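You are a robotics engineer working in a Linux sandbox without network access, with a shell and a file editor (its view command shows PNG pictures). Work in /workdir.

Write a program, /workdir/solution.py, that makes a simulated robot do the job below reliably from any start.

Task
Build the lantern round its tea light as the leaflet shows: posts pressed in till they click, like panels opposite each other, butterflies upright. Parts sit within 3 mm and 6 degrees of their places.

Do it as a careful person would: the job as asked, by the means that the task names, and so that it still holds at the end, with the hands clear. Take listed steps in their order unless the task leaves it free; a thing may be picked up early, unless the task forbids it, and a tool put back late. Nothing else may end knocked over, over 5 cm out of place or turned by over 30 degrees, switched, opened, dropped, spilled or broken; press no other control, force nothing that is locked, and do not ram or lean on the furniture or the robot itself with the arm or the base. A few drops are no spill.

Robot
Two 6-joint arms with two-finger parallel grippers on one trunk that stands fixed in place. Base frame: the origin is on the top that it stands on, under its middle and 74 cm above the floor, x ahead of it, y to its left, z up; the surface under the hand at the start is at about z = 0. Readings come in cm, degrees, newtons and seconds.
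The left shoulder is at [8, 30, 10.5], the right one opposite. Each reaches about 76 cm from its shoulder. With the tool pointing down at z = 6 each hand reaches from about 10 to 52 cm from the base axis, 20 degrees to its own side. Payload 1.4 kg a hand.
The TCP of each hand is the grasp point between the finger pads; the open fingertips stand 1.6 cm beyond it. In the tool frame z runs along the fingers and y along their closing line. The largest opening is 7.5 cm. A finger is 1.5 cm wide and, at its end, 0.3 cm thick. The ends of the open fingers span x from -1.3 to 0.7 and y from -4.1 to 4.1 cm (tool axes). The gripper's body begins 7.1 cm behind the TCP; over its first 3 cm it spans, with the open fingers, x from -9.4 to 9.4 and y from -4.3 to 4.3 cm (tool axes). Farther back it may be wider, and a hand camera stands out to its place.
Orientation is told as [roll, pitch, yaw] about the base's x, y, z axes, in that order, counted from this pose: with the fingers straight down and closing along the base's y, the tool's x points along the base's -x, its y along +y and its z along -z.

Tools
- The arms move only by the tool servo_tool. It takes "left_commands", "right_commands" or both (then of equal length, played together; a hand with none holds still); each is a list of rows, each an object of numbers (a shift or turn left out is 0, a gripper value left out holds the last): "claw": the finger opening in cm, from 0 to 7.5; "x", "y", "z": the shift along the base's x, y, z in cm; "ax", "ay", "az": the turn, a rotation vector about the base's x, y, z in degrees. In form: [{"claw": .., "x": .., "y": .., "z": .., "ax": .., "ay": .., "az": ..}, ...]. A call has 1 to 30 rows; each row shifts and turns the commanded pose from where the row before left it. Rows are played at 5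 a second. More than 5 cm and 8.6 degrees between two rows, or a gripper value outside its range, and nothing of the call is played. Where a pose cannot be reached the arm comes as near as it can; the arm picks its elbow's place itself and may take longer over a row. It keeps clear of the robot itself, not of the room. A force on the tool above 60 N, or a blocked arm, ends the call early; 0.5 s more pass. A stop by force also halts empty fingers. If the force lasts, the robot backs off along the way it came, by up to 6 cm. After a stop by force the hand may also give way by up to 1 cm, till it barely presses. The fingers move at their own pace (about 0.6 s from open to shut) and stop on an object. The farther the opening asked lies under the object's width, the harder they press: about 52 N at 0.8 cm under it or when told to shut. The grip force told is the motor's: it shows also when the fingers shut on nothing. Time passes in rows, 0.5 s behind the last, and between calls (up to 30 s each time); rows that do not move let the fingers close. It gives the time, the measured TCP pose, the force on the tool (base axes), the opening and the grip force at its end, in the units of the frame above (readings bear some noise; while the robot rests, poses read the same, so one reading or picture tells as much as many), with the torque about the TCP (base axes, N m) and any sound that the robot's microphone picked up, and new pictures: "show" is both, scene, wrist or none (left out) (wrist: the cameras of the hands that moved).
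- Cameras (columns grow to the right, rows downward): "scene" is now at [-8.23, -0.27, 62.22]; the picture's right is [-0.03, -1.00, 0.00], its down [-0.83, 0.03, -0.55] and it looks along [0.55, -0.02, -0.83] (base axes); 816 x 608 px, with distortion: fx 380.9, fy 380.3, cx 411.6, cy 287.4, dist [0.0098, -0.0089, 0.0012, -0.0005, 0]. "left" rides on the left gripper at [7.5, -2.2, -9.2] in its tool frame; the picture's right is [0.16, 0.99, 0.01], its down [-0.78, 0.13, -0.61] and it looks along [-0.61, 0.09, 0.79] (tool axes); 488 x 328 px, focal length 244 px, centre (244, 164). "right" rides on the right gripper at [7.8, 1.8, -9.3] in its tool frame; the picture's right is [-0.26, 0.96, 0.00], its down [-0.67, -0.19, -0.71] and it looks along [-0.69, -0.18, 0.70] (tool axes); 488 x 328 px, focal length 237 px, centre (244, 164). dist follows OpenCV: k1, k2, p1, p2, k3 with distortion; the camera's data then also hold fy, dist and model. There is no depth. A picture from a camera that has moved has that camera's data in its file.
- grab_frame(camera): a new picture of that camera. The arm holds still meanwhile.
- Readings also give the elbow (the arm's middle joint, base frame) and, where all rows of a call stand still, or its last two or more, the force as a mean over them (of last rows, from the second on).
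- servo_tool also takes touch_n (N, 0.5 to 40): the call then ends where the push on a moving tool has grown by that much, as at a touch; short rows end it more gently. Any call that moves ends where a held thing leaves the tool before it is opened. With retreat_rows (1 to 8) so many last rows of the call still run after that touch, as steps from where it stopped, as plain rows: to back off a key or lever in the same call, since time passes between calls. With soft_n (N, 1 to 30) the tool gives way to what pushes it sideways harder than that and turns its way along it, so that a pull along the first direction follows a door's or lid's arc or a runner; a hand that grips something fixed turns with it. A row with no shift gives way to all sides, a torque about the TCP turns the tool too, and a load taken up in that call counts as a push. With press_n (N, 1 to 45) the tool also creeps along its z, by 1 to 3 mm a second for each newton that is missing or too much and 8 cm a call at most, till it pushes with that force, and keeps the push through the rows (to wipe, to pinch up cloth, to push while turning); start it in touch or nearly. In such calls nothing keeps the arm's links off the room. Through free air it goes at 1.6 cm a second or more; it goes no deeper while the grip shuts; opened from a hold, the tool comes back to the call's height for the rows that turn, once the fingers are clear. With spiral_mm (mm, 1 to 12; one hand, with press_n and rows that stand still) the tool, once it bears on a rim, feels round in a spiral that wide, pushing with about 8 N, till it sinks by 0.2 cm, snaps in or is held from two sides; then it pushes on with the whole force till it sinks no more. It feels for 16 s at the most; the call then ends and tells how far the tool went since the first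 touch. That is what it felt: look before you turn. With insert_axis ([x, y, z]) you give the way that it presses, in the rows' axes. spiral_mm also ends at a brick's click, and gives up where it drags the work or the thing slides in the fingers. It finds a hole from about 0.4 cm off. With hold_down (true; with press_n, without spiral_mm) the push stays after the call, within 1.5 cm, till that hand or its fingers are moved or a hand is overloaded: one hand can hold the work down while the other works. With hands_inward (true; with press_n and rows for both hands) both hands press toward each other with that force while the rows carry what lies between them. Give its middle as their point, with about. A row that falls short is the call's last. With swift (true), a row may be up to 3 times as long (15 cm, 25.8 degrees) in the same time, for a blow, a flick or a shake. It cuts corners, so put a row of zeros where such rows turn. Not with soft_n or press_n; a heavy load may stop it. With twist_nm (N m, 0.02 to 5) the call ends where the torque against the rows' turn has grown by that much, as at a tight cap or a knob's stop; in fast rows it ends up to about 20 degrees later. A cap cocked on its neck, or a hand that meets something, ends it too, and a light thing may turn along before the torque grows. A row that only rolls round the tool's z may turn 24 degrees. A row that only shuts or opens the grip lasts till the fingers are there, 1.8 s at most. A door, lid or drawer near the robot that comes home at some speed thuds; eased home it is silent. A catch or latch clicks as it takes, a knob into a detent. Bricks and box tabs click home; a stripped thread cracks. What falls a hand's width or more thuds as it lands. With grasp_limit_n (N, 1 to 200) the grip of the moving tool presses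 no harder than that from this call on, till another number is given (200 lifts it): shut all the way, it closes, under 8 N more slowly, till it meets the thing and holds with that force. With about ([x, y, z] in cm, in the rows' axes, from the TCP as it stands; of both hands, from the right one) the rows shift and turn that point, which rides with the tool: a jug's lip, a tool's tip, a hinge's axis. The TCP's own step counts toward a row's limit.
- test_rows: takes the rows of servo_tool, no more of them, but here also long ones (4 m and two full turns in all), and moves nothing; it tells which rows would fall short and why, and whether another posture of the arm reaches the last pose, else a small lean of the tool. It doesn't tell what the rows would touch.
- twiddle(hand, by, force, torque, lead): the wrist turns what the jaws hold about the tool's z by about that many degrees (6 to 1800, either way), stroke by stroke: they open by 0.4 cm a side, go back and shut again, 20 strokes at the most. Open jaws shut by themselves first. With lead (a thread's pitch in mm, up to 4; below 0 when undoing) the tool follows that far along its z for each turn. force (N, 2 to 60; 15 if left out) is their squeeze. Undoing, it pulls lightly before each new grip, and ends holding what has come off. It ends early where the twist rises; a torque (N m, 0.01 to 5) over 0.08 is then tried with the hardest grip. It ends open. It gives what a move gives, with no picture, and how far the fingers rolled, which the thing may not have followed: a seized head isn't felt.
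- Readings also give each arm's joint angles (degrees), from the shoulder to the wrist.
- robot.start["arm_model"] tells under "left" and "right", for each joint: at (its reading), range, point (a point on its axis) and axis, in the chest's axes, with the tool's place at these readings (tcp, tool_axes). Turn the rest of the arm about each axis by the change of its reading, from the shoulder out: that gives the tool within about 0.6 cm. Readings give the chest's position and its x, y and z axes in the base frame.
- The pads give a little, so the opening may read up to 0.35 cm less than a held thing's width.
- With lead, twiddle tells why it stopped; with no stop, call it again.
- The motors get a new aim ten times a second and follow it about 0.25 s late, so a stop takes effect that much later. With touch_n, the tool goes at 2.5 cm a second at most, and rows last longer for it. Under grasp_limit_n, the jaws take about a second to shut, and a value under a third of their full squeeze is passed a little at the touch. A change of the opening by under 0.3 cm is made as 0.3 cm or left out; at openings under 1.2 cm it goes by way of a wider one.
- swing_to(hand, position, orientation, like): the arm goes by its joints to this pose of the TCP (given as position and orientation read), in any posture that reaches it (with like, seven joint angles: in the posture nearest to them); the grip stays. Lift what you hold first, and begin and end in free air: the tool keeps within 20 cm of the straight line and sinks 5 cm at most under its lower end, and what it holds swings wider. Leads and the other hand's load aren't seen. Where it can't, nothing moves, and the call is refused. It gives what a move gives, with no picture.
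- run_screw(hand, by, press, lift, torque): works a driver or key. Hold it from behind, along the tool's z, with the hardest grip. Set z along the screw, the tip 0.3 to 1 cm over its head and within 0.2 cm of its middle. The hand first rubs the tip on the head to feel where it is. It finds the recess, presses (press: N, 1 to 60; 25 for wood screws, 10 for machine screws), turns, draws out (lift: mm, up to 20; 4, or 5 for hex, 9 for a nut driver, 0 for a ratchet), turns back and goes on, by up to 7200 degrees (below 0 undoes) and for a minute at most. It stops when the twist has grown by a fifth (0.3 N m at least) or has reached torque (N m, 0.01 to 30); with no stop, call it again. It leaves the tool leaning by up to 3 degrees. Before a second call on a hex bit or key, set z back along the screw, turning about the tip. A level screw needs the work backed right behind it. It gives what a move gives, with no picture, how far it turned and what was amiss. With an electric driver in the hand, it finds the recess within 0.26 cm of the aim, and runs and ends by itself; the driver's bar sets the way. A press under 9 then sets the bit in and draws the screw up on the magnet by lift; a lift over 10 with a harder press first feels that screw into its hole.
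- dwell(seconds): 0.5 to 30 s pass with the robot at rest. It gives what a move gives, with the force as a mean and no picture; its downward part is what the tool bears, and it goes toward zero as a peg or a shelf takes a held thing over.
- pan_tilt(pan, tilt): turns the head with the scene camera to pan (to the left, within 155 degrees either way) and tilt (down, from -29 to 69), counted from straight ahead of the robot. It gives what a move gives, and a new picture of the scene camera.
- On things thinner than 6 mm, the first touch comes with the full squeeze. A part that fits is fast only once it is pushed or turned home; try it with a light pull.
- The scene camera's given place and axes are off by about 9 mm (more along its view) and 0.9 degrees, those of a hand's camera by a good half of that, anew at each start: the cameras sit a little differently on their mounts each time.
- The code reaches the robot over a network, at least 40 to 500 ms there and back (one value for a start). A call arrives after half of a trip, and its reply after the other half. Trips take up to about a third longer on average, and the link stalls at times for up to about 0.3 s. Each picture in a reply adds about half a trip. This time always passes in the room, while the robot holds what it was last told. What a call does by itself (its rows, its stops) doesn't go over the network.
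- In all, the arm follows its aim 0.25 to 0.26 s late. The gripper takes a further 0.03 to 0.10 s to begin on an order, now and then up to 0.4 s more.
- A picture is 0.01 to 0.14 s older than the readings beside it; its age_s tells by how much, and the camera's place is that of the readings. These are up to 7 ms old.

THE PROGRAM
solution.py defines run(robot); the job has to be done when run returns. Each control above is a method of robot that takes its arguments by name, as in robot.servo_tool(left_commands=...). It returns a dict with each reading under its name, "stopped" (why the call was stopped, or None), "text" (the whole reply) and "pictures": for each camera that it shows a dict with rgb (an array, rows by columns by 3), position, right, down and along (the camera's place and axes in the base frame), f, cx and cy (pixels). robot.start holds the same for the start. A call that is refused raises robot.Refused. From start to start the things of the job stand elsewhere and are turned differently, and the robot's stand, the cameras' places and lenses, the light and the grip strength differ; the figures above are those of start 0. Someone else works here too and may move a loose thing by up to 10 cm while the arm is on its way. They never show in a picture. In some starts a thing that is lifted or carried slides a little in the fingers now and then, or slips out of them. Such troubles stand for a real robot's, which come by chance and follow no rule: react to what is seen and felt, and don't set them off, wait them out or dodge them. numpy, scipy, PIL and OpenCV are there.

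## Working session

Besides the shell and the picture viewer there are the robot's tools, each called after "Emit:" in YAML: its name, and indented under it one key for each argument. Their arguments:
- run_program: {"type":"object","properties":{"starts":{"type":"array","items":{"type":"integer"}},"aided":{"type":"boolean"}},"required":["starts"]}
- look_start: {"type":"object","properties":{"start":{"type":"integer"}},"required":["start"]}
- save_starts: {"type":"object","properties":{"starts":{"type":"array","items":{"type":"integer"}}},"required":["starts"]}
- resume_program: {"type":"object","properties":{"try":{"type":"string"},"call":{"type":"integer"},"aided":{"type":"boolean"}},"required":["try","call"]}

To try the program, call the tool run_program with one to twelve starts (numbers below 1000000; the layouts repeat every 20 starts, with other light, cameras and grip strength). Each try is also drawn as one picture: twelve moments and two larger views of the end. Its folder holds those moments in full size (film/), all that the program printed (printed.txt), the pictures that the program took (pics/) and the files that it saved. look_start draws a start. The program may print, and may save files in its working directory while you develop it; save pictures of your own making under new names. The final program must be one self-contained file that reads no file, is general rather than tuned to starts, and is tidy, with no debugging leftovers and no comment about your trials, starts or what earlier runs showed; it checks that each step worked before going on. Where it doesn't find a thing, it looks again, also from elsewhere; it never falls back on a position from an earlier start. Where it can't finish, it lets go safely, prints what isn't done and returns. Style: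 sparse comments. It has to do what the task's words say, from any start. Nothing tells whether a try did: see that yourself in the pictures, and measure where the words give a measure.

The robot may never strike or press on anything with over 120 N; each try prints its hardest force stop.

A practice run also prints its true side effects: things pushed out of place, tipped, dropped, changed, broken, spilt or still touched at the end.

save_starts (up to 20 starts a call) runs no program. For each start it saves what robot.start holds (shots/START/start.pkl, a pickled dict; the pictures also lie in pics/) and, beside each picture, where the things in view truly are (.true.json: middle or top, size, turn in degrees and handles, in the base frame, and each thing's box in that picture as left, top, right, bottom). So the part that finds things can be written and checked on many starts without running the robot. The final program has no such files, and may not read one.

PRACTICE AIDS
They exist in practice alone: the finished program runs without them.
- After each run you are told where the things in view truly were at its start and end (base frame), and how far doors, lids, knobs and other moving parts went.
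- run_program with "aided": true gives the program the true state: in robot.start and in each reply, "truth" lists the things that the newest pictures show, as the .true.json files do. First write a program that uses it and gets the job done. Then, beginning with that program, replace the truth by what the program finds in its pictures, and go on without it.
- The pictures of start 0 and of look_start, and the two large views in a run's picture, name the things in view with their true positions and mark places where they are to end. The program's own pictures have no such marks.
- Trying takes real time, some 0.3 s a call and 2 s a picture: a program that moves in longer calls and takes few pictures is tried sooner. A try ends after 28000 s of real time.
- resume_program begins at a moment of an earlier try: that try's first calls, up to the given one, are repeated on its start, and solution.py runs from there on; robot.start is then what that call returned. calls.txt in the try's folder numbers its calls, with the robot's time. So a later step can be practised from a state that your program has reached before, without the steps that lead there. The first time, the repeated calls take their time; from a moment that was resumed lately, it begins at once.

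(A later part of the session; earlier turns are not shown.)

```bash
cd /workdir && cat src/things.py
```

```text
# ---------------------------------------------------------------- the things of the kit

BASE_TOP, SOCKET = 1.41, 3.64
POST_LENGTH, POST_HALF, PEG_LENGTH, PEG_HALF = 9.6, 0.648, 0.89, 0.36
POST_TOP = BASE_TOP + POST_LENGTH - PEG_LENGTH
PANEL_HALF = np.array([3.3, 0.1, 4.125])
EAVES, KNOB = 4.52, 0.95
PAD = np.array([-0.25, 0, 0.5])


def quartered(edges):
    return np.vstack([apply(upright([0, 0, 0], yaw), edges) for yaw in (0, 90, 180, 270)])


class Thing:
    """A rigid thing at pose T, k times its nominal size."""

    name, solids, turns, cell = "", (), (0,), 0.2
    spread = (0.5, 0.5, 0.002, 0.01, 0.01, 4)

    def __init__(self, T, k=1.0):
        self.T, self.k = T, k
        self.parts = []

    def edges(self, eye):
        """Pairs of a picture's feature and the edges that show in it, in the thing's frame."""
        return []

    def marks(self, eye):
        """Pairs of a feature and of points (brighter, darker) that tell the thing from afar."""
        marks = []
        for feature, edges in self.edges(eye):
            pairs = []
            for a, b, c in edges:
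                across = unit(c - a - unit(b - a) * ((c - a) @ unit(b - a))) * 1.6 * self.cell
                n = min(8, int(norm(b - a) / (5 * self.cell)) + 1)
                pairs += [[p + across, p - across] for p in np.linspace(a, b, 2 * n + 1)[1::2]]
            marks.append((feature, np.array(pairs)))
        return marks

    def boxes(self, margin=0.0, T=None):
        T = self.T if T is None else T
        return [(T @ shift(np.multiply(at, self.k)), np.multiply(half, self.k) + margin) for at, half in self.solids]

    def move(self, T):
        for part in self.parts:
            part.T = T @ inv(self.T) @ part.T
        self.T = T

    def scan(self, views, span, turns=None, count=1, T=None, tilts=((0, 0),)):
        """Slides and turns the thing about T; gives the best scores with their poses."""
        T, turns = self.T if T is None else T, self.turns if turns is None else turns
        n, planes = int(span / self.cell), {}
        poses = [pose(rot([*tilt, 0]) @ rot(Z * turn) @ T[:3, :3], T[:3, 3]) for turn in turns for tilt in tilts]
        marks = [[(view, feature, apply(P, pairs * self.k)) for view in views
                  for feature, pairs in self.marks(apply(inv(P), view.eye) / self.k)] for P in poses]
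        rim = 2 + int(max(np.abs(m[2] - T[:3, 3])[..., :2].max() for row in marks for m in row) / self.cell)
        ground = np.dstack([*np.mgrid[-n - rim:n + rim + 1, -n - rim:n + rim + 1], np.zeros((2 * (n + rim) + 1,) * 2)])

        def patch(view, feature, point):
            i, j, level = np.round((point - T[:3, 3]) / self.cell).astype(int)
            if (view, feature, level) not in planes:
                uv = view.project(T[:3, 3] + (ground + Z * level) * self.cell)
                clear = view.inside(uv) & (sample(view.hand, uv) < 0.5)
                planes[view, feature, level] = np.where(clear, sample(getattr(view, feature), uv), np.nan)
            return planes[view, feature, level][rim + i:rim + i + 2 * n + 1, rim + j:rim + j + 2 * n + 1]

        scores = np.zeros((len(poses), 2 * n + 1, 2 * n + 1), np.float32)
        for score, row in zip(scores, marks):
            for view, feature, pairs in row:
                for bright, dark in pairs:
                    d = np.nan_to_num(patch(view, feature, bright) - patch(view, feature, dark), copy=False)
                    score += d / (np.abs(d) + 20)
            score /= sum(len(m[2]) for m in row)
        best, found = scores.max(0), []
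        for _ in range(count):
            i, j = np.unravel_index(np.argmax(best), best.shape)
            found.append((best[i, j], shift(np.array([i - n, j - n, 0]) * self.cell) @ poses[scores[:, i, j].argmax()]))
            cv2.circle(best, (int(j), int(i)), 12, -1, -1)
        return found

    def fit(self, views, T=None, hiding=(), spread=None, reaches=(4, 3, 2, 1.5, 1.5), pivot=(0, 0, 0), scaling=1e-5):
        """Draws the thing's edges, begun at T, onto the pictures; the result holds the pose T and size k."""
        T, pivot = self.T if T is None else T, np.asarray(pivot, float)

        def place(x):
            return T @ shift(pivot) @ pose(rot(x[3:6]), x[:3]) @ shift(-pivot)

        sights = [Sight(view, lambda x, edges=edges: apply(place(x), edges * x[6]), getattr(view, feature),
                        lambda x: [*hiding, *self.boxes(-0.08, place(x))] + [
                            box for part in self.parts for box in part.boxes(-0.03, place(x) @ inv(self.T) @ part.T)])
                  for view in views for feature, edges in self.edges(apply(inv(T), view.eye) / self.k)]
        fit = Fit(sights, np.r_[np.zeros(6), self.k], [*(self.spread if spread is None else spread), scaling], reaches)
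        fit.T, fit.k = place(fit.x), fit.x[6]
        return fit


class Leaflet(Thing):
    name, turns, cell = "leaflet", range(-40, 41, 2), 0.5
    LEAN = pose(rot(Y * 29.5), [0, 0, 0])

    def edges(self, eye):
        edges = apply(self.LEAN, outline([[0, 20.2, 14], [0, 20.2, 0], [0, 0, 0], [0, -20.2, 0], [0, -20.2, 14]])[:4])
        return [("blue", edges), ("grey", edges)]

    def boxes(self, margin=0.0, T=None):
        return [((self.T if T is None else T) @ self.LEAN @ shift([5, 0, 15]), np.array([5, 22, 15]) + margin)]


class Lantern(Thing):
    name, turns = "base", range(-44, 46, 4)
    solids = [([0, 0, BASE_TOP / 2], [5, 5, BASE_TOP / 2])]

    def edges(self, eye):
        posts = [inv(self.T) @ part.T for part in self.parts if isinstance(part, Post)]
        edges = [outline(CORNERS * 5 + Z * BASE_TOP)]
        edges += [outline(CORNERS * 0.39 + corner * SOCKET + Z * BASE_TOP, -1) for corner in CORNERS
                  if all(corner @ T[:3, 3] < SOCKET for T in posts)]
        return [("pale", np.vstack(edges))] + [("blue", apply(pose(T[:3, :3], T[:3, 3] / self.k), Post.TOP))
                                               for T in posts]


class Rack(Thing):
    name, turns, cell = "rack", range(0, 360, 4), 0.3
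    solids = [([0, 0, 0.6], [6.72, 8.44, 0.6]), ([-2.32, 0, 1.7], [3.9, 6.7, 0.5])]
    ROWS = (-6.05, -2.02, 2.02, 6.05)

    def edges(self, eye):
        return [("wood", silhouette(eye, block(*self.solids[0])))]

    def rows(self, kind):
        if not self.parts:
            return self.ROWS
        return [(inv(self.T) @ part.T)[1, 3] / self.k for part in self.parts if isinstance(part, kind)]

    def marks(self, eye):
        dyed = [[[x, y, 8.8], [4.56, y + x / 4, 1.2]] for y in self.rows(Panel) for x in (-5.1, -3.2, -1.4, 0.5)]
        tops = [[[4.56, y, 9.96], [4.56 + x, y, 9.96]] for y in self.rows(Post) for x in (-1.2, 1.2)]
        return super().marks(eye) + [(name, np.array(pairs)) for name, pairs in (("dyed", dyed), ("blue", tops)) if pairs]

    def stock(self, view):
        """Notes its posts and panels; the two most teal of these are the butterfly panels."""
        slots = [self.T @ shift(np.array([-2.32, y, 9.3]) * self.k) for y in self.ROWS]
        band = np.linspace([-2.4, 0, -0.8], [2.4, 0, -0.8], 15)
        slots.sort(key=lambda T: np.median(sample(view.tint[..., 0], view.project(apply(T, band)))))
        self.parts = [Panel(T, self.k, colour) for T, colour in zip(slots, ("purple", "purple", "teal", "teal"))]
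        self.parts += [Post(self.T @ shift(np.array([4.56, y, 9.96]) * self.k), self.k) for y in self.ROWS]


class Part(Thing):
    """A thing to be built in; T is at the middle of its top.

    It meets its seat's mouth at rise above the seat, is dipped in by dip, and is in once it has sunk by bite.
    """

    height = width = opening = rise = dip = bite = 0.0
    squeeze, lift, likeness, glides = 200, 2.5, (0, 90, 180, 270), (0,)
    tilts, lookalikes, reaches = ((0, 0),), (0,), (4, 3, 2, 1.5, 1.5)
    leeway = (0.04, 0.04, 0.1, 0.4, 0.4, 0.4)
    slides, play = (0.04, 0.04, 0.2, 0.4, 2, 0.5), (0.2, 0.2, 0.2, 0.01, 0.01, 3)
    cue, windows, afar, doubt = np.zeros(3), (), 30, 0.025
    sighting, clicked = None, False

    @property
    def foot(self):
        return shift(-Z * self.height * self.k)

    def outline(self):
        return np.vstack([apply(T, box_points(half, 1.6)) for T, half in self.boxes(T=np.eye(4))])

    def held(self):
        """The model by which the hand's camera sees it between the fingers."""
        return self

    def pad(self, view, T):
        return apply(inv(T) @ view.tool, PAD)

    def swung(self, view):
        pad = self.pad(view, self.T)
        return [self.T @ shift(pad) @ pose(rot(Y * angle), 0) @ shift(-pad) for angle in range(-15, 16)]

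    def slipped(self, view):
        return [T @ shift([slant * slide, 0, slide]) for T in self.swung(view)
                for slide in np.arange(-2.1, 0.5, 0.15) for slant in (-0.25, 0, 0.25)]

    def settle(self, view, T, hiding):
        return self.fit([view], T, hiding, self.slides, pivot=self.pad(view, T))

    def in_hand(self, view, hiding):
        """Fits it as it hangs between the pads, where it may have slid or swung from T."""
        sights = [Sight(view, lambda T, edges=edges: apply(T, edges * self.k), blur(getattr(view, feature), 1.2))
                  for feature, edges in self.edges(apply(inv(self.T), view.eye) / self.k)]
        for sight in sights:
            sight.lay(self.T)
        starts = sorted(self.slipped(view), key=lambda T: -sum(sight.support(T).sum() for sight in sights))
        kept = self.settle(view, self.T, hiding)
        moved = max((self.settle(view, T, hiding) for T in starts[:3]), key=lambda fit: fit.share)
        return moved if moved.share > kept.share + self.doubt else kept

    def spot(self, view, span, hiding):
        """Finds the part near where it is thought to be; tells whether it did."""
        score, T = self.scan([view], span, tilts=self.tilts)[0]
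        starts = [T @ upright([0, 0, 0], yaw) for yaw in self.lookalikes] + [self.T]
        fit = max((self.fit([view], T, hiding, reaches=self.reaches) for T in starts), key=lambda f: f.share)
        trace("spot", self.name, score, fit.share, fit.count, gap(fit.T, self.T))
        if fit.share < 0.6 or fit.count < 15:
            return False
        self.T = min((fit.T @ upright([0, 0, 0], yaw) for yaw in self.likeness), key=lambda T: norm(gap(T, self.T)))
        return True

    def confirm(self, view, hiding):
        """Tells whether the part is still where it was seen; with that earlier view, its height is measured too."""
        if not self.spot(view, 1.3, hiding):
            return False
        if self.sighting:
            fit = self.fit([self.sighting, view], None, hiding, (0.5, 0.5, 0.6, *self.spread[3:]), self.reaches)
            trace("stereo", fit.share, fit.k, gap(fit.T, self.T))
            self.T = fit.T if fit.share > 0.65 else self.T
        return True


def pinch(at, lean, pad=PAD):
    return tool_pose(at, 0, lean) @ shift(np.negative(pad))


class Post(Part):
    name, turns, cell = "post", range(0, 90, 9), 0.07
    solids = [([0, 0, -POST_LENGTH / 2], [POST_HALF, POST_HALF, POST_LENGTH / 2])]
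    height, width, opening, rise, dip, bite, lift = POST_LENGTH, 1.28, 2.8, PEG_LENGTH, 0.45, 0.25, 3.0
    spread, reaches = (0.3, 0.3, 0.002, 0.01, 0.01, 6), (2.5, 2, 1.5, 1.5)
    leeway, play, cue = (0.035, 0.035, 0.1, 0.6, 0.6, 0.8), (0.2, 0.2, 0.05, 0.01, 0.01, 3), -Z * 11
    TOP = quartered([[[0.64, 0.27, 0], [0.64, 0.64, 0], [0.3, 0.3, 0]], [[0.27, 0.64, 0], [0.64, 0.64, 0], [0.3, 0.3, 0]],
                     [[0.3, 0.27, 0], [0.64, 0.27, 0], [0.6, 0.6, 0]], [[0.27, 0.3, 0], [0.27, 0.64, 0], [0.6, 0.6, 0]],
                     [[0.3, -0.27, 0], [0.3, 0.27, 0], [0, 0, 0]]])

    def edges(self, eye):
        return [("blue", self.TOP)]

    def confirm(self, view, hiding):
        flanks = Flanks(self.T, self.k).fit([view], None, hiding, reaches=(1.5,))
        trace("flanks", flanks.share, flanks.count)
        return super().confirm(view, hiding) or flanks.share > 0.6

    def held(self):
        return HeldPost(self.T, self.k)

    def grips(self):
        return [(abs(lean - 15) / 15 + (3 - depth) / 1.5, pinch(-Z * depth, lean))
                for lean in (5, 15, 22, 30, 38) for depth in (3, 2.2)]


class Flanks(Post):
    spread = (0.03, 0.03, 0.002, 0.3, 0.3, 0.5)

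    def edges(self, eye):
        edges = silhouette(eye, block(-Z * 3.5, [POST_HALF, POST_HALF, 3.5]))
        return [("colour", edges[edges[:, 0, 2] != edges[:, 1, 2]])]


class HeldPost(Post):
    solids, slides, doubt = (), (0.05, 0.04, 0.02, 0.4, 0.5, 0.5), 0.2

    def edges(self, eye):
        o, p, end, neck = POST_HALF, PEG_HALF, -POST_LENGTH, PEG_LENGTH - POST_LENGTH
        back = -X if abs(eye[1]) > 1.5 * o else Z
        lines = [([o, o, neck] + 1.3 * back, [o, o, neck], Y), ([o, o, neck], [o, p + 0.1, neck], -Z),
                 ([p, p, end] + 0.4 * back, [p, p, end], Y), ([p, p, end], [p, -p, end], -Z),
                 ([p, -p, end], [p, -p, end + 0.4], -Y), ([o, -0.26, neck], [o, -o, neck], -Z),
                 ([o, -o, neck], [o, -o, neck + 1.5], -Y)]
        rounded = np.array([[a, b, a + 0.1 * out] for a, b, out in lines]) - X * 0.05
        return [("pale", rounded * [*np.sign(eye[:2]), 1])]

    def slide(self, view):
        """How far it has slid up from T, told by where the dark line of its groove ends."""
        near = np.sign(apply(inv(self.T), view.eye))
        z = np.arange(self.pad(view, self.T)[2] - 1.5, 2, 0.02)
        lines = [[POST_HALF * near[0], y * near[1], 0] for y in (-0.42, 0.02, 0.42)] + z[:, None, None] * Z
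        light = sample(view.light, view.project(apply(self.T, lines * self.k)))
        groove = light[:, ::2].min(1) - light[:, 1]
        return z[np.argmax(np.cumsum(np.clip(groove, 0, 0.1) - 0.05))] * self.k + 0.06

    def slipped(self, view):
        return self.swung(view)


class Panel(Part):
    turns, cell, likeness, glides = range(-8, 9, 2), 0.1, (0, 180), (0, 0.7, 1.4, 2.1, 2.8, 3.5)
    solids = [(-Z * PANEL_HALF, PANEL_HALF)]
    height, width, opening, rise, dip, bite = 2 * PANEL_HALF[2], 0.2, 1.6, POST_TOP - BASE_TOP, 0.7, 0.5
    spread, play = (0.3, 0.3, 0.002, 3, 0.01, 3), (0.04, 0.2, 0.3, 1, 0.3, 2)
    cue = np.array([-3.6, 0, -8.9])
    RIM = np.vstack([s * np.array([[3.3, 0, 3.9], [3.08, 0, 4.125], [-3.08, 0, 4.125], [-3.3, 0, 3.9]])
                     for s in (1, -1)]) - Z * PANEL_HALF

    def __init__(self, T, k, colour):
        super().__init__(T, k)
        self.colour, self.name = colour, colour + " panel"

    def edges(self, eye):
        return [(self.colour, silhouette(eye, np.vstack([self.RIM + Y * 0.1, self.RIM - Y * 0.1])))]

    def held(self):
        return HeldPanel(self.T, self.k, self.colour)

    def grips(self):
        return [(abs(lean - 10) / 15 + abs(depth - 3.2) / 2 + abs(along) / 3, pinch([along, 0, -depth], lean))
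                for lean in (-32, -22, -10, 2, 10, 16, 22, 29, 36, 44, 52) for depth in (2.2, 3.2, 4.4)
                for along in (-2.2, -1.2, 0)]


class HeldPanel(Panel):
    """Seen edge-on, its face mirrors the surroundings; the near rim and its bright upper chamfer stand out."""

    solids, slides = (), (0.07, 0.04, 0.2, 0.4, 0.3, 0.5)

    def edges(self, eye):
        foot, knee, top = self.RIM[[7, 0, 1]] * [np.sign(eye[0]), 1, 1]
        sides = [[foot + Y * y, knee + Y * y, foot] for y in (0.1, -0.1)]
        tip, *chamfer = [[a + Y * 0.1, a - Y * 0.1, b] for a, b in ((foot, knee), (knee, top), (top, knee))]
        return super().edges(eye) + [(self.colour, np.array(sides + [tip] * 6)), ("blue", np.array(chamfer * 5))]

    def slipped(self, view):
        return [self.T @ shift(Z * z) for z in np.arange(-2.4, 1.5, 0.06)]


class TeaLight(Part):
    name, likeness, likely, windows, afar = "tea light", range(0, 360, 6), 0.55, (0.5,), 16
    solids = [([0, 0, -0.75], [1.5, 1.5, 0.75])]
    height, width, opening, rise, dip, bite, squeeze = 1.5, 3.6, 5.2, 0.5, 0.4, 0.22, 8
    spread, leeway = (0.5, 0.5, 0.6, 0.01, 0.01, 0.01), (0.05, 0.05, 0.12, 1, 1, 5)
    slides = (0.1, 0.04, 0.1, 0.4, 2, 0.01)

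    def edges(self, eye):
        return [("blue", outline(circle(1.79, -0.07, 20)))]

    def marks(self, eye):
        rim = super().marks(eye)[0][1]
        wall = [[0.5 * p * [1, 1, 0], p] for p in circle(1.8, -0.8) if unit(p[:2]) @ unit(eye[:2]) > 0.3]
        return [("blue", rim), ("grey", rim[::2]), ("pale", np.vstack([rim * [[0.4], [1.05]], wall, wall]))]

    def held(self):
        return ShadedTeaLight(self.T, self.k)

    def grips(self):
        return [(abs(lean - 3) / 8, pinch(-Z * self.k, lean, (0, 0, 1.6)))
                for lean in (-37, -31, -24, -16, -7, 3, 12, 22, 30, 35, 39, 42)]


class ShadedTeaLight(TeaLight):
    def edges(self, eye):
        return [("colour", outline(circle(1.79, -0.07, 20)))]


class Roof(Part):
    name, turns, likely, windows = "roof", range(0, 90, 6), 0.42, (0.15, 0.85)
    solids = [([0, 0, -4.93], [4.71, 4.71, 0.42]), ([0, 0, -4], [3.1, 3.1, 0.55]), ([0, 0, -2.9], [1.44, 1.44, 0.53]),
              ([0, 0, -1.1], [0.95, 0.95, 1.1])]
    height, width, opening, rise, dip, bite = 5.36, 1.85, 3.8, 0.74, 0.55, 0.33
    spread, reaches = (0.5, 0.5, 0.7, 4, 4, 4), (7, 5, 4, 3, 2, 1.5)
    tilts = [(a, b) for a in range(-10, 11, 5) for b in range(-10, 11, 5) if a * a + b * b < 150]
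    leeway, slides, play = (0.04, 0.04, 0.12, 0.5, 0.5, 0.5), (0.2, 0.1, 0.2, 2, 3, 2), spread
    SLOPE = unit([3.265, 0, -2.15])
    DOTS = np.array([[2.59, y, 1.396 - EAVES] for y in (-1.15, 0, 1.15)])

    def edges(self, eye):
        eaves, top, ring = CORNERS * 4.71 - Z * EAVES, CORNERS * 1.445 + Z * (2.15 - EAVES), circle(0.25, 0, 8)
        dots = np.vstack([outline(dot + ring[:, :1] * self.SLOPE + ring[:, 1:2] * Y, -1) for dot in self.DOTS])
        frame = np.vstack([outline(eaves), outline(top), np.stack([eaves, top, 0 * top], 1)])
        return [("colour", frame), ("pale", quartered(dots))]

    def marks(self, eye):
        side = unit(np.cross(eye, Z))
        disc = circle(1, 0, 12)[:, :2] @ [side, unit(np.cross(eye, side))]
        knob = np.stack([0.45 * disc, 1.45 * disc], 1) - Z * KNOB
        eaves = quartered([[[4.1, y, 0.4 - EAVES], [5.5, y, -EAVES]] for y in (-3.3, -1.1, 1.1, 3.3)])
        marks = [("teal", knob), ("pale", knob[:, ::-1]), ("grey", eaves)]
        dots = quartered([[dot + 0.65 * s * self.SLOPE, dot] for dot in self.DOTS for s in (1, -1)])
        return marks + [("pale", dots)] * int(norm(eye) < 45)

    def grips(self):
        return [(abs(lean - 10) / 10, pinch(-Z * KNOB * self.k, lean, (-0.25, 0, 0.5))) for lean in (-8, 2, 10, 18, 27, 36)]



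class Lying(Part):
    """A part that has fallen over; z is normal to its upper face, and x points to its top."""

    turns, cell, likeness, lookalikes = range(0, 180, 6), 0.25, (0,), (0, 180)
    spread, reaches = (0.6, 0.6, 0.8, 10, 10, 6), (8, 6, 4, 3, 2, 1.5)

    def __init__(self, part):
        super().__init__(upright(part.T[:3, 3], 0), part.k)
        self.part, self.name = part, "fallen " + part.name

    @property
    def standing(self):
        """The part's own frame in this one."""
        return pose(self.AXES, np.array([self.part.height / 2, 0, -self.height / 2]) * self.k)

    def grips(self):
        return [(abs(lean) / 12 + abs(x + 2) / 2, upright([x, 0, -self.height], yaw) @ pinch([0, 0, 0], lean, 1.6 * Z))
                for lean in (-20, -10, 0, 10, 20, 30) for x in (-1.4, -2, -2.9) for yaw in (0, 180)]


class LyingPost(Lying):
    solids = [(-Z * POST_HALF, [POST_LENGTH / 2, POST_HALF, POST_HALF])]
    height, width, opening, likely = 2 * POST_HALF, Post.width, 2.8, 0.42
    tilts, spread = [(0, 0), (12, 0), (-12, 0), (0, 12), (0, -12)], (0.6, 0.6, 0.8, 2, 8, 6)
    AXES = np.array([-Z, Y, X]).T

    def edges(self, eye):
        end, neck = POST_LENGTH / 2, PEG_LENGTH - POST_LENGTH / 2
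        face = outline([[neck, -POST_HALF, 0], [end, -POST_HALF, 0], [end, POST_HALF, 0], [neck, POST_HALF, 0]])[:3]
        peg = outline([[neck, PEG_HALF, 0], [-end, PEG_HALF, 0], [-end, -PEG_HALF, 0], [neck, -PEG_HALF, 0]])[:3]
        return [("blue", np.vstack([face, face[1:2], face[1:2]] + [peg + Z * (PEG_HALF - POST_HALF)] * 3))]

    def marks(self, eye):
        sides = [[[x, 0.4 * s, 0], [x, 1.3 * s, -0.6]] for x in np.linspace(-4, 4, 6) for s in (1, -1)]
        ends = [[[4.3 * s, y, 0], [5.6 * s, y, -0.6]] for y in (-0.3, 0.3) for s in (1, -1)]
        return [(feature, np.array(sides + ends)) for feature in ("blue", "grey")]


class LyingPanel(Lying):
    solids = [(-Z * 0.1, PANEL_HALF[[2, 0, 1]])]
    height, width, opening, likely, squeeze = 0.2, 2 * PANEL_HALF[0], 7.5, 0.4, 15
    tilts = [(a, b) for a in range(-51, 52, 17) for b in range(-51, 52, 17) if a * a + b * b < 3000]
    AXES = np.array([Y, Z, X]).T
    DOTS = np.array([[x, 0.78 * n, 0] for x in (3.3, -3.3) for n in range(-3, 4)])

    def edges(self, eye):
        white = [outline(circle(0.17, 0, 4) + dot) for dot in self.DOTS]
        if self.part.colour == "teal":
            white += [outline(circle(radius, 0) + [x, y, 0])[:8] * [1, s, 1]
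                      for x, y, radius in ((1.55, 1.72, 0.8), (-1.5, 1.36, 0.6)) for s in (1, -1)]
        return [(self.part.colour, outline(CORNERS * PANEL_HALF[[2, 0, 1]])), ("pale", np.vstack(white))]

    def marks(self, eye):
        rim = np.array([[3.7, y, 0] for y in (-2.4, 0, 2.4)] + [[x, 2.9, 0] for x in (-3, -1, 1, 3)])
        rim = np.stack([rim, rim + np.array([X] * 3 + [Y] * 4)], 1)
        motif = np.array([[[2.7, 2.6 * s, 0], [1.45, 1.45 * s, 0]] for s in (1, -1)])
        marks = [(self.part.colour, np.vstack([rim, -rim, motif, -motif]))]
        dots = np.stack([self.DOTS, self.DOTS * [0.86, 1, 1]], 1)
        return marks + [("pale", dots[::2])] * int(norm(eye) < 28)
```

```bash
cd /workdir && cat src/arm.py src/kin.py
```

```text
# ---------------------------------------------------------------- moving an arm

MAST = [([0, 0, 0], [5.7, 5.7, 4]), ([0, 0, 0], [4, 4, 11]), ([-8, 0, 30], [10, 4, 36])]


class Failed(Exception):
    """A step that did not work."""


def box_points(half, step):
    axes = [np.linspace(-h, h, int(np.ceil(2 * h / step)) + 1) for h in half]
    return np.stack(np.meshgrid(*axes), -1).reshape(-1, 3)


def hand_points(opening):
    points = []
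    for z in (1.6, 1.0, 0.4, -0.3, -1.1, -2, -3, -4.2, -5.6):
        back = -0.45 - 0.87 * (1.6 - z)
        thick = np.interp(z, [-5, -1.24, 1.6], [2.3, 0.73, 0.28])
        points += [[x, s * (opening / 2 + y), z] for x in np.linspace(back, 0.55, 2 + int(-back))
                   for y in (0, thick) for s in (1, -1)]
    return np.vstack([points, box_points([9.4, 4.3, 0], 1.5) - Z * 7.1,
                      box_points([10.2, 5, 1.2], 3.5) + [0.8, 0, -11.3]])


def clearance(points, boxes):
    least = np.full(len(points), 99.0)
    for T, half in boxes:
        d = np.abs(apply(inv(T), points)) - half
        least = np.minimum(least, norm(np.maximum(d, 0)) + np.minimum(d.max(1), 0))
    return least


class Arm:
    """Drives one arm by its joints, allowing for their friction."""

    DRAG = np.array([0.35, 0.75, 0.9, 0.7, 0.7, 0.7])
    BREAKAWAY = np.array([1.2, 1.7, 1.9, 1.2, 1.0, 1.3])
    YIELD = np.array([0.45, 0.8, 0.8, 0.45, 0.45, 0.45])
    STIFFNESS = np.array([80.0, 80, 80, 10, 10, 10])
    SUBSETS = (np.arange(1, 64)[:, None] >> np.arange(6)) % 2 > 0

    def __init__(self, robot, hand, mat):
        self.robot, self.hand, self.side, self.mat = robot, hand, SIDE[hand], mat
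        read = read_pose(robot.start, hand)
        self.lens = View(robot.grab_frame(camera=hand)["pictures"][hand])
        self.model = Calibration(self.side, inv(read) @ self.lens.told)
        self.q = self.aim = inverse(self.side, read)
        self.lead = np.outer([-1, 1], self.DRAG)
        self.breakaway = np.outer([1, 1], self.BREAKAWAY)
        self.claw, self.load, self.adrift = 7.5, np.zeros((0, 3)), True
        self.heard = ""
        self.note(robot.start)

    @property
    def tool(self):
        return self.model.tool(self.q)

    @property
    def parking(self):
        return self.model.stand @ tool_pose([26, 44 * self.side, 17], 30 * self.side, 12)

    @property
    def mast(self):
        return [(self.model.stand @ shift(at), half) for at, half in MAST]

    @property
    def clicked(self):
        return "snap" in self.heard or "click" in self.heard

    @property
    def slack(self):
        """The command that leaves every joint where it is."""
        return self.q + self.lead.mean(0)

    def bearing(self, point):
        return np.degrees(np.arctan2(point[1] - 30 * self.side, point[0] - 6))

    def rates(self, point, q=None):
        """How a point of the tool moves and turns with each joint."""
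        q = self.q if q is None else q
        return (carry(self.model.tool(q)[:3, :3] @ point) @ np.kron(np.eye(2), self.model.stand[:3, :3])
                @ jacobian(self.side, q + self.model.x[:6]))

    def frames(self, points, margin):
        """Whether points given in the tool's frame fall within the hand camera's picture."""
        self.lens.T = self.model.mount
        return self.lens.inside(self.lens.project(points), margin).all()

    def note(self, reply, way=()):
        q = inverse(self.side, read_pose(reply, self.hand))
        q = np.delete(reply[self.hand + "_joint angles"], 2) if q is None else q
        for step in np.diff([self.q, *way[:-1], q], axis=0):
            self.model.moved(step)
        self.q, self.reply = q, reply
        self.opening = reply[self.hand + "_opening"]
        self.force = np.array(reply.get(self.hand + "_mean force", reply[self.hand + "_force"]))
        self.heard += reply["text"].lower()

    def play(self, aims, way=(), **options):
        """Plays joint commands, a row each (more where one is too long); tells whether all ran."""
        rows, steps = [], []
        for a, b in zip([self.aim, *aims], aims):
            g = gap(forward(self.side, b), forward(self.side, a))
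            n = int(max(norm(g[:3]) / 4.5, norm(g[3:]) / 8)) + 1
            between = np.linspace(a, b, n + 1)
            for p, q in zip(between, between[1:]):
                g = gap(forward(self.side, q), forward(self.side, p))
                rows.append(dict(zip(("x", "y", "z", "ax", "ay", "az", "claw"), map(float, [*g, self.claw]))))
                steps.append(q)
        for k in range(0, len(rows), 30):
            reply = self.robot.servo_tool(**{self.hand + "_commands": rows[k:k + 30]}, **options)
            short = re.search(r"out of reach.*?row (\d+)", reply["text"])
            if reply["stopped"] or short:
                trace("STOP", reply["stopped"], short and reply["text"][short.start():][:170])
                self.note(reply)
                self.aim, self.adrift = self.q if reply["stopped"] else [self.aim, *steps[k:]][int(short[1]) - 1], True
                return False
            self.aim = steps[k:k + 30][-1]
        self.note(reply, way)
        return True

    def follow(self, way, **options):
        """Goes through the joint angles, each joint's command leading by what its friction takes."""
        way = np.array(way)
        speed = np.diff([self.q, *way], axis=0)
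        sense = np.clip(speed / 0.05, -1, 1) * (np.ptp([self.q, *way], axis=0) > 0.25)
        aims = way + self.lead.mean(0) + sense * np.diff(self.lead, axis=0)[0] / 2
        if not self.play([*aims, aims[-1]], way, **options):
            return False
        last = speed[-4:]
        for j in np.nonzero((np.abs(last.sum(0)) > 1.5) & (np.abs(sense[-4:].mean(0)) > 0.99))[0]:
            k = int(last[-1, j] > 0)
            self.lead[k, j] += 0.3 * np.clip(self.aim[j] - self.q[j] - self.lead[k, j], -0.5, 0.5)
        return True

    def anchor(self):
        """Makes the robot's own command known again; for free air only."""
        T = forward(self.side, self.aim)
        angles = Rotation.from_matrix(T[:3, :3] @ DOWN).as_euler("xyz", degrees=True)
        self.note(self.robot.swing_to(hand=self.hand, position=T[:3, 3].tolist(), orientation=angles.tolist(),
                                      like=np.insert(self.aim, 2, 0).tolist()))
        self.adrift = False

    def room(self, q, boxes, opening=None, laden=True):
        """The least distance between the boxes and the arm with its load."""
        places, _, T = chain(self.side, q + self.model.x[:6])
        opening = max(self.opening, self.claw) if opening is None else opening
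        hand = np.vstack([hand_points(opening)] + [self.load] * laden)
        points = apply(T, hand)
        limbs = np.vstack([np.linspace(places[2], places[3], 7), places[4], apply(T, [-4.4, 0, -12.5])])
        far = clearance(apply(self.model.stand, np.vstack([points, limbs])), boxes)
        far[len(points):] -= 4.5
        trunk = np.vstack([np.linspace(places[1], places[2], 12)[:-2], places[0] - Z * 3, places[0] - Z * 8])
        body, camera = points[hand[:, 0] < 1.5], apply(T, self.model.told_mount[:3, 3] + [0.3, 0, -2.8])
        return min(far.min(), norm(body[:, None] - trunk).min() - 5.7, norm(camera - trunk).min() - 6.9)

    def boxes(self, parked=False):
        q = self.model.joints(self.parking) if parked else self.q
        places, turns, T = chain(self.side, q + self.model.x[:6])
        boxes = [(T @ shift([0.5, 0, -10]), [10, 4.5, 3]), (T @ shift([-4.4, 0, -15]), [3.5, 3.5, 5]),
                 (T @ shift([-3, 0, -3.5]), [3.6, 2 + self.opening / 2, 3.6]), (shift(places[0] - Z * 3), [4.3, 4.3, 7.5])]
        for a, b in zip(places[1:4], places[2:5]):
            axes = np.array([unit(b - a), turns[1], np.cross(unit(b - a), turns[1])]).T
            boxes.append((pose(axes, (a + b) / 2), [norm(b - a) / 2 + 3, 4, 5]))
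        return [(self.model.stand @ T, np.array(half)) for T, half in boxes]

    def spaced(self, stops):
        way = []
        for a, b in zip(stops, stops[1:]):
            g = np.abs(jacobian(self.side, (a + b) / 2) @ (b - a))
            n = int(max(norm(g[:3]) / 2.0, norm(g[3:]) / 6, np.abs(b - a).max() / 6)) + 1
            way += list(np.linspace(a, b, n + 1)[1:])
        return way

    def route(self, goal, boxes):
        """The shortest of some raised and drawn-in ways that keeps clear of the boxes."""
        ends = [self.room(q, boxes) for q in (self.q, goal)]
        tips = [forward(self.side, q)[:3, 3] for q in (self.q, goal)]
        lifts = [[0, -up - back, 1.2 * back, min(up, 18) * bool(len(self.load)) - 0.3 * back, 0, 0]
                 for up in (0, 6, 13, 22, 34) for back in (0, 12, 25, -15)]
        first, last = (np.minimum(q + np.array(lifts), np.maximum(q, HIGH - 2.5)) for q in (self.q, goal))
        ways = [[self.q, a, b, goal] for a in first for b in last]
        best = (-99.0, None)
        for stops in sorted(ways, key=lambda w: np.abs(np.diff(w, axis=0))[:, 1:3].sum() + norm(w[1] - w[0])
                            + norm(w[3] - w[2])):
            if min(map(joint_room, stops[1:3])) < min(2, joint_room(self.q), joint_room(goal)):
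                continue
            way, worst = self.spaced([q for q, p in zip(stops, [None] + stops) if p is None or norm(q - p) > 0]), 0.0
            for q in way:
                tip = forward(self.side, q)[:3, 3]
                need = min(2.0, *(end - 0.3 + 0.1 * norm(tip - p) for end, p in zip(ends, tips)))
                worst = min(worst, self.room(q, boxes) - need)
                if worst < best[0]:
                    break
            if worst >= 0:
                return way
            best = max(best, (worst, way), key=lambda b: b[0])
        if best[0] < -1.0:
            raise Failed(f"the {self.hand} arm has no clear way")
        return best[1]

    def reach(self, T):
        q = None if T is None else self.model.joints(T)
        if joint_room(q) < 0.5:
            raise Failed(f"a pose is out of the {self.hand} arm's reach")
        return q

    def travel(self, T, boxes):
        if self.adrift:
            self.anchor()
        goal = self.reach(T)
        way = [self.q] + self.route(goal, boxes)
        easing = [goal + (way[-2] - goal) * share for share in (0.45, 0.15, 0)]
        if not self.follow(way[1:-1] + easing):
            raise Failed(f"the {self.hand} arm was stopped on its way")

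    def line(self, T, step=0.6, **options):
        start = self.tool
        g = gap(T, start)
        n = int(max(norm(g[:3]) / step, norm(g[3:]) / 3)) + 2
        drift = self.q - self.reach(start) if joint_room(self.q) > 1 else 0
        return self.follow([self.reach(nudge(start, g * k / n)) + drift for k in range(1, n + 1)], **options)

    def tap(self, dq):
        """Moves joints by a fraction of a degree, with a brief push that just breaks them loose."""
        before, rest, at = self.q, self.slack, ((dq > 0).astype(int), np.arange(6))
        dq = np.clip(dq, -0.8, 0.8)
        push = np.sign(dq) * self.breakaway[at] + dq / self.YIELD
        self.play([rest, rest + push, rest + dq, rest + dq])
        went = (self.q - before) * np.sign(dq)
        short = np.where(went < 0.025, np.abs(dq) + 0.08, np.abs(dq) - went) * (dq != 0)
        self.breakaway[at] = np.clip(self.breakaway[at] + 0.5 * short / self.YIELD, 0.4, 3.0)

    def trim(self, T, point, leeway, taps=14):
        """Taps till the tool's point is as at T, within the leeway (3 shifts, 3 turns); tells if it is."""
        for k in range(taps + 1):
            miss = gap(T @ shift(point), self.tool @ shift(point)) / leeway
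            if np.abs(miss).max() < 1 or k == taps:
                return np.abs(miss).max() < 1
            J = self.rates(point) / np.array(leeway)[:, None]
            plans = [np.linalg.solve((J * s).T @ (J * s) + 0.3 * np.eye(6), (J * s).T @ miss) for s in self.SUBSETS]
            self.tap(min(plans, key=lambda dq: np.sum((miss - J @ dq) ** 2) + np.sum(
                (J * (0.08 * self.YIELD * (dq != 0) + 0.15 * np.abs(dq))) ** 2)))

    def nod(self, angles):
        """Moves the shoulder alone, so that friction holds the other joints exactly where they are."""
        rest = self.slack
        return self.play([rest + np.eye(6)[1] * angle for angle in angles])

    def beyond(self, q, point, force):
        """The command with which the tool's point, held up at q, pushes straight down with that force."""
        torque = -np.degrees(self.rates(point, q)[2]) / 100 * force
        return q + self.lead.mean(0) + np.degrees(torque / self.STIFFNESS)

    def hampered(self, T, point):
        """How far a hard push at T would take the command beyond what the robot allows."""
        aim = self.beyond(self.model.joints(T), point, 48)
        return max(0, 0.5 - self.room(aim, self.mast, 1, False), -joint_room(aim) / 3)

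    def bear(self, q, point, force):
        aim = np.clip(q - self.q + self.beyond(self.q, point, force), LOW + 0.3, HIGH - 0.3)
        done = self.play([*np.linspace(self.aim, aim, 4)[1:], aim, aim])
        trace_push(self, force)
        return done

    def relax(self):
        self.play(list(np.linspace(self.aim, self.slack, 4)[1:]))

    def grip(self, opening, force=200):
        self.claw = opening
        self.play([self.slack] * 7, grasp_limit_n=force)

    def look(self, landmark=None):
        self.play([self.slack], show="wrist")
        view = View(self.reply["pictures"][self.hand])
        if self.model.fixes < 4 and not len(self.load):
            self.model.see_fingers(view, self.opening)
        view.T, view.tool = self.model.mount, np.eye(4)
        view.hand = hand_mask(view, self.opening)
        self.model.place(view, self.q, self.mat, landmark)
        trace_view(self, view)
        return view


import re
from itertools import product

import cv2
import numpy as np
from scipy.spatial.transform import Rotation

# ---------------------------------------------------------------- geometry

X, Y, Z = np.eye(3)
DOWN = np.diag([-1.0, 1.0, -1.0])
SIDE = {"left": 1, "right": -1}
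LOW = np.array([-148.0, -88, 2, -88, 2, -118])
HIGH = np.array([173.0, 118, 175, 88, 178, 118])
LINKS = np.array([[2, 0, 0], [0, 0, 26.4], [-6, 0, 24.5], [0, 0, 7.4], [0, 0, 0], [4.4, 0, 16.63]])


def norm(v):
    return np.linalg.norm(v, axis=-1)


def unit(v):
    v = np.asarray(v, float)
    return v / np.maximum(norm(v), 1e-12)[..., None]


def wrap(a, period=360.0):
    return (a + period / 2) % period - period / 2


def rot(v):
    return cv2.Rodrigues(np.radians(np.asarray(v, float)))[0]


def rotvec(R):
    return Rotation.from_matrix(R).as_rotvec(degrees=True)


def pose(R, p):
    T = np.eye(4)
    T[:3, :3], T[:3, 3] = R, p
    return T


def shift(p):
    return pose(np.eye(3), p)


def upright(p, yaw):
    return pose(rot(Z * yaw), p)


def inv(T):
    return pose(T[:3, :3].T, -T[:3, :3].T @ T[:3, 3])


def apply(T, points):
    return np.asarray(points, float) @ T[:3, :3].T + T[:3, 3]


def nudge(T, d):
    return pose(rot(d[3:6]) @ T[:3, :3], T[:3, 3] + d[:3])


def gap(A, B):
    """The shift and turn that nudge B to A."""
    return np.r_[A[:3, 3] - B[:3, 3], rotvec(A[:3, :3] @ B[:3, :3].T)]


def heading(T):
    return np.degrees(np.arctan2(T[1, 0], T[0, 0]))


def tool_pose(p, yaw=0.0, lean=0.0, roll=0.0):
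    return pose(rot(Z * yaw) @ rot(-Y * lean) @ rot(X * roll) @ DOWN, p)


def chain(side, q):
    """Joint places, joint axes and the tool's pose."""
    axes = (-side * Z, Y, Y, Y, -side * X, -side * Z)
    R, p = np.eye(3), np.array([6.0, 30.0 * side, 10.5])
    places, turns = [], []
    for axis, angle, link in zip(axes, q - np.array([0, 0, 0, 0, 90, 0]), LINKS):
        places.append(p)
        turns.append(R @ axis)
        R = R @ rot(axis * angle)
        p = p + R @ link
    return np.array(places), np.array(turns), pose(R, p)


def forward(side, q):
    return chain(side, q)[2]


def jacobian(side, q):
    places, turns, T = chain(side, q)
    return np.vstack([np.radians(np.cross(turns, T[:3, 3] - places)).T, turns.T])


def inverse(side, T):
    """Joint angles with the elbow up, or None beyond the arm's length."""
    w = apply(T, -LINKS[5]) - [6.0, 30.0 * side, 10.5]
    swing = np.degrees(np.arctan2(w[1], w[0]))
    R = rot(-Z * swing) @ T[:3, :3]
    pitch = np.degrees(np.arctan2(R[0, 2], R[2, 2])) % 360
    R = rot(-Y * pitch) @ R
    tilt = np.degrees(np.arctan2(-R[1, 2], R[2, 2]))
    roll = np.degrees(np.arctan2(-R[0, 1], R[0, 0]))
    out = np.hypot(w[0], w[1]) - 2 - 7.4 * np.sin(np.radians(pitch))
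    up = w[2] - 7.4 * np.cos(np.radians(pitch))
    upper, fore = norm(LINKS[1]), norm(LINKS[2])
    c = (out ** 2 + up ** 2 - upper ** 2 - fore ** 2) / (2 * upper * fore)
    if abs(c) > 0.985:
        return None
    bend = np.arccos(c)
    shoulder = np.degrees(np.arctan2(out, up) - np.arctan2(fore * np.sin(bend), upper + fore * c))
    elbow = np.degrees(bend + np.arctan2(6, 24.5))
    return np.array([-side * swing, shoulder, elbow, pitch - shoulder - elbow, 90 - side * tilt, -side * roll])


def joint_room(q):
    return -99.0 if q is None else float(np.minimum(q - LOW, HIGH - q).min())
```

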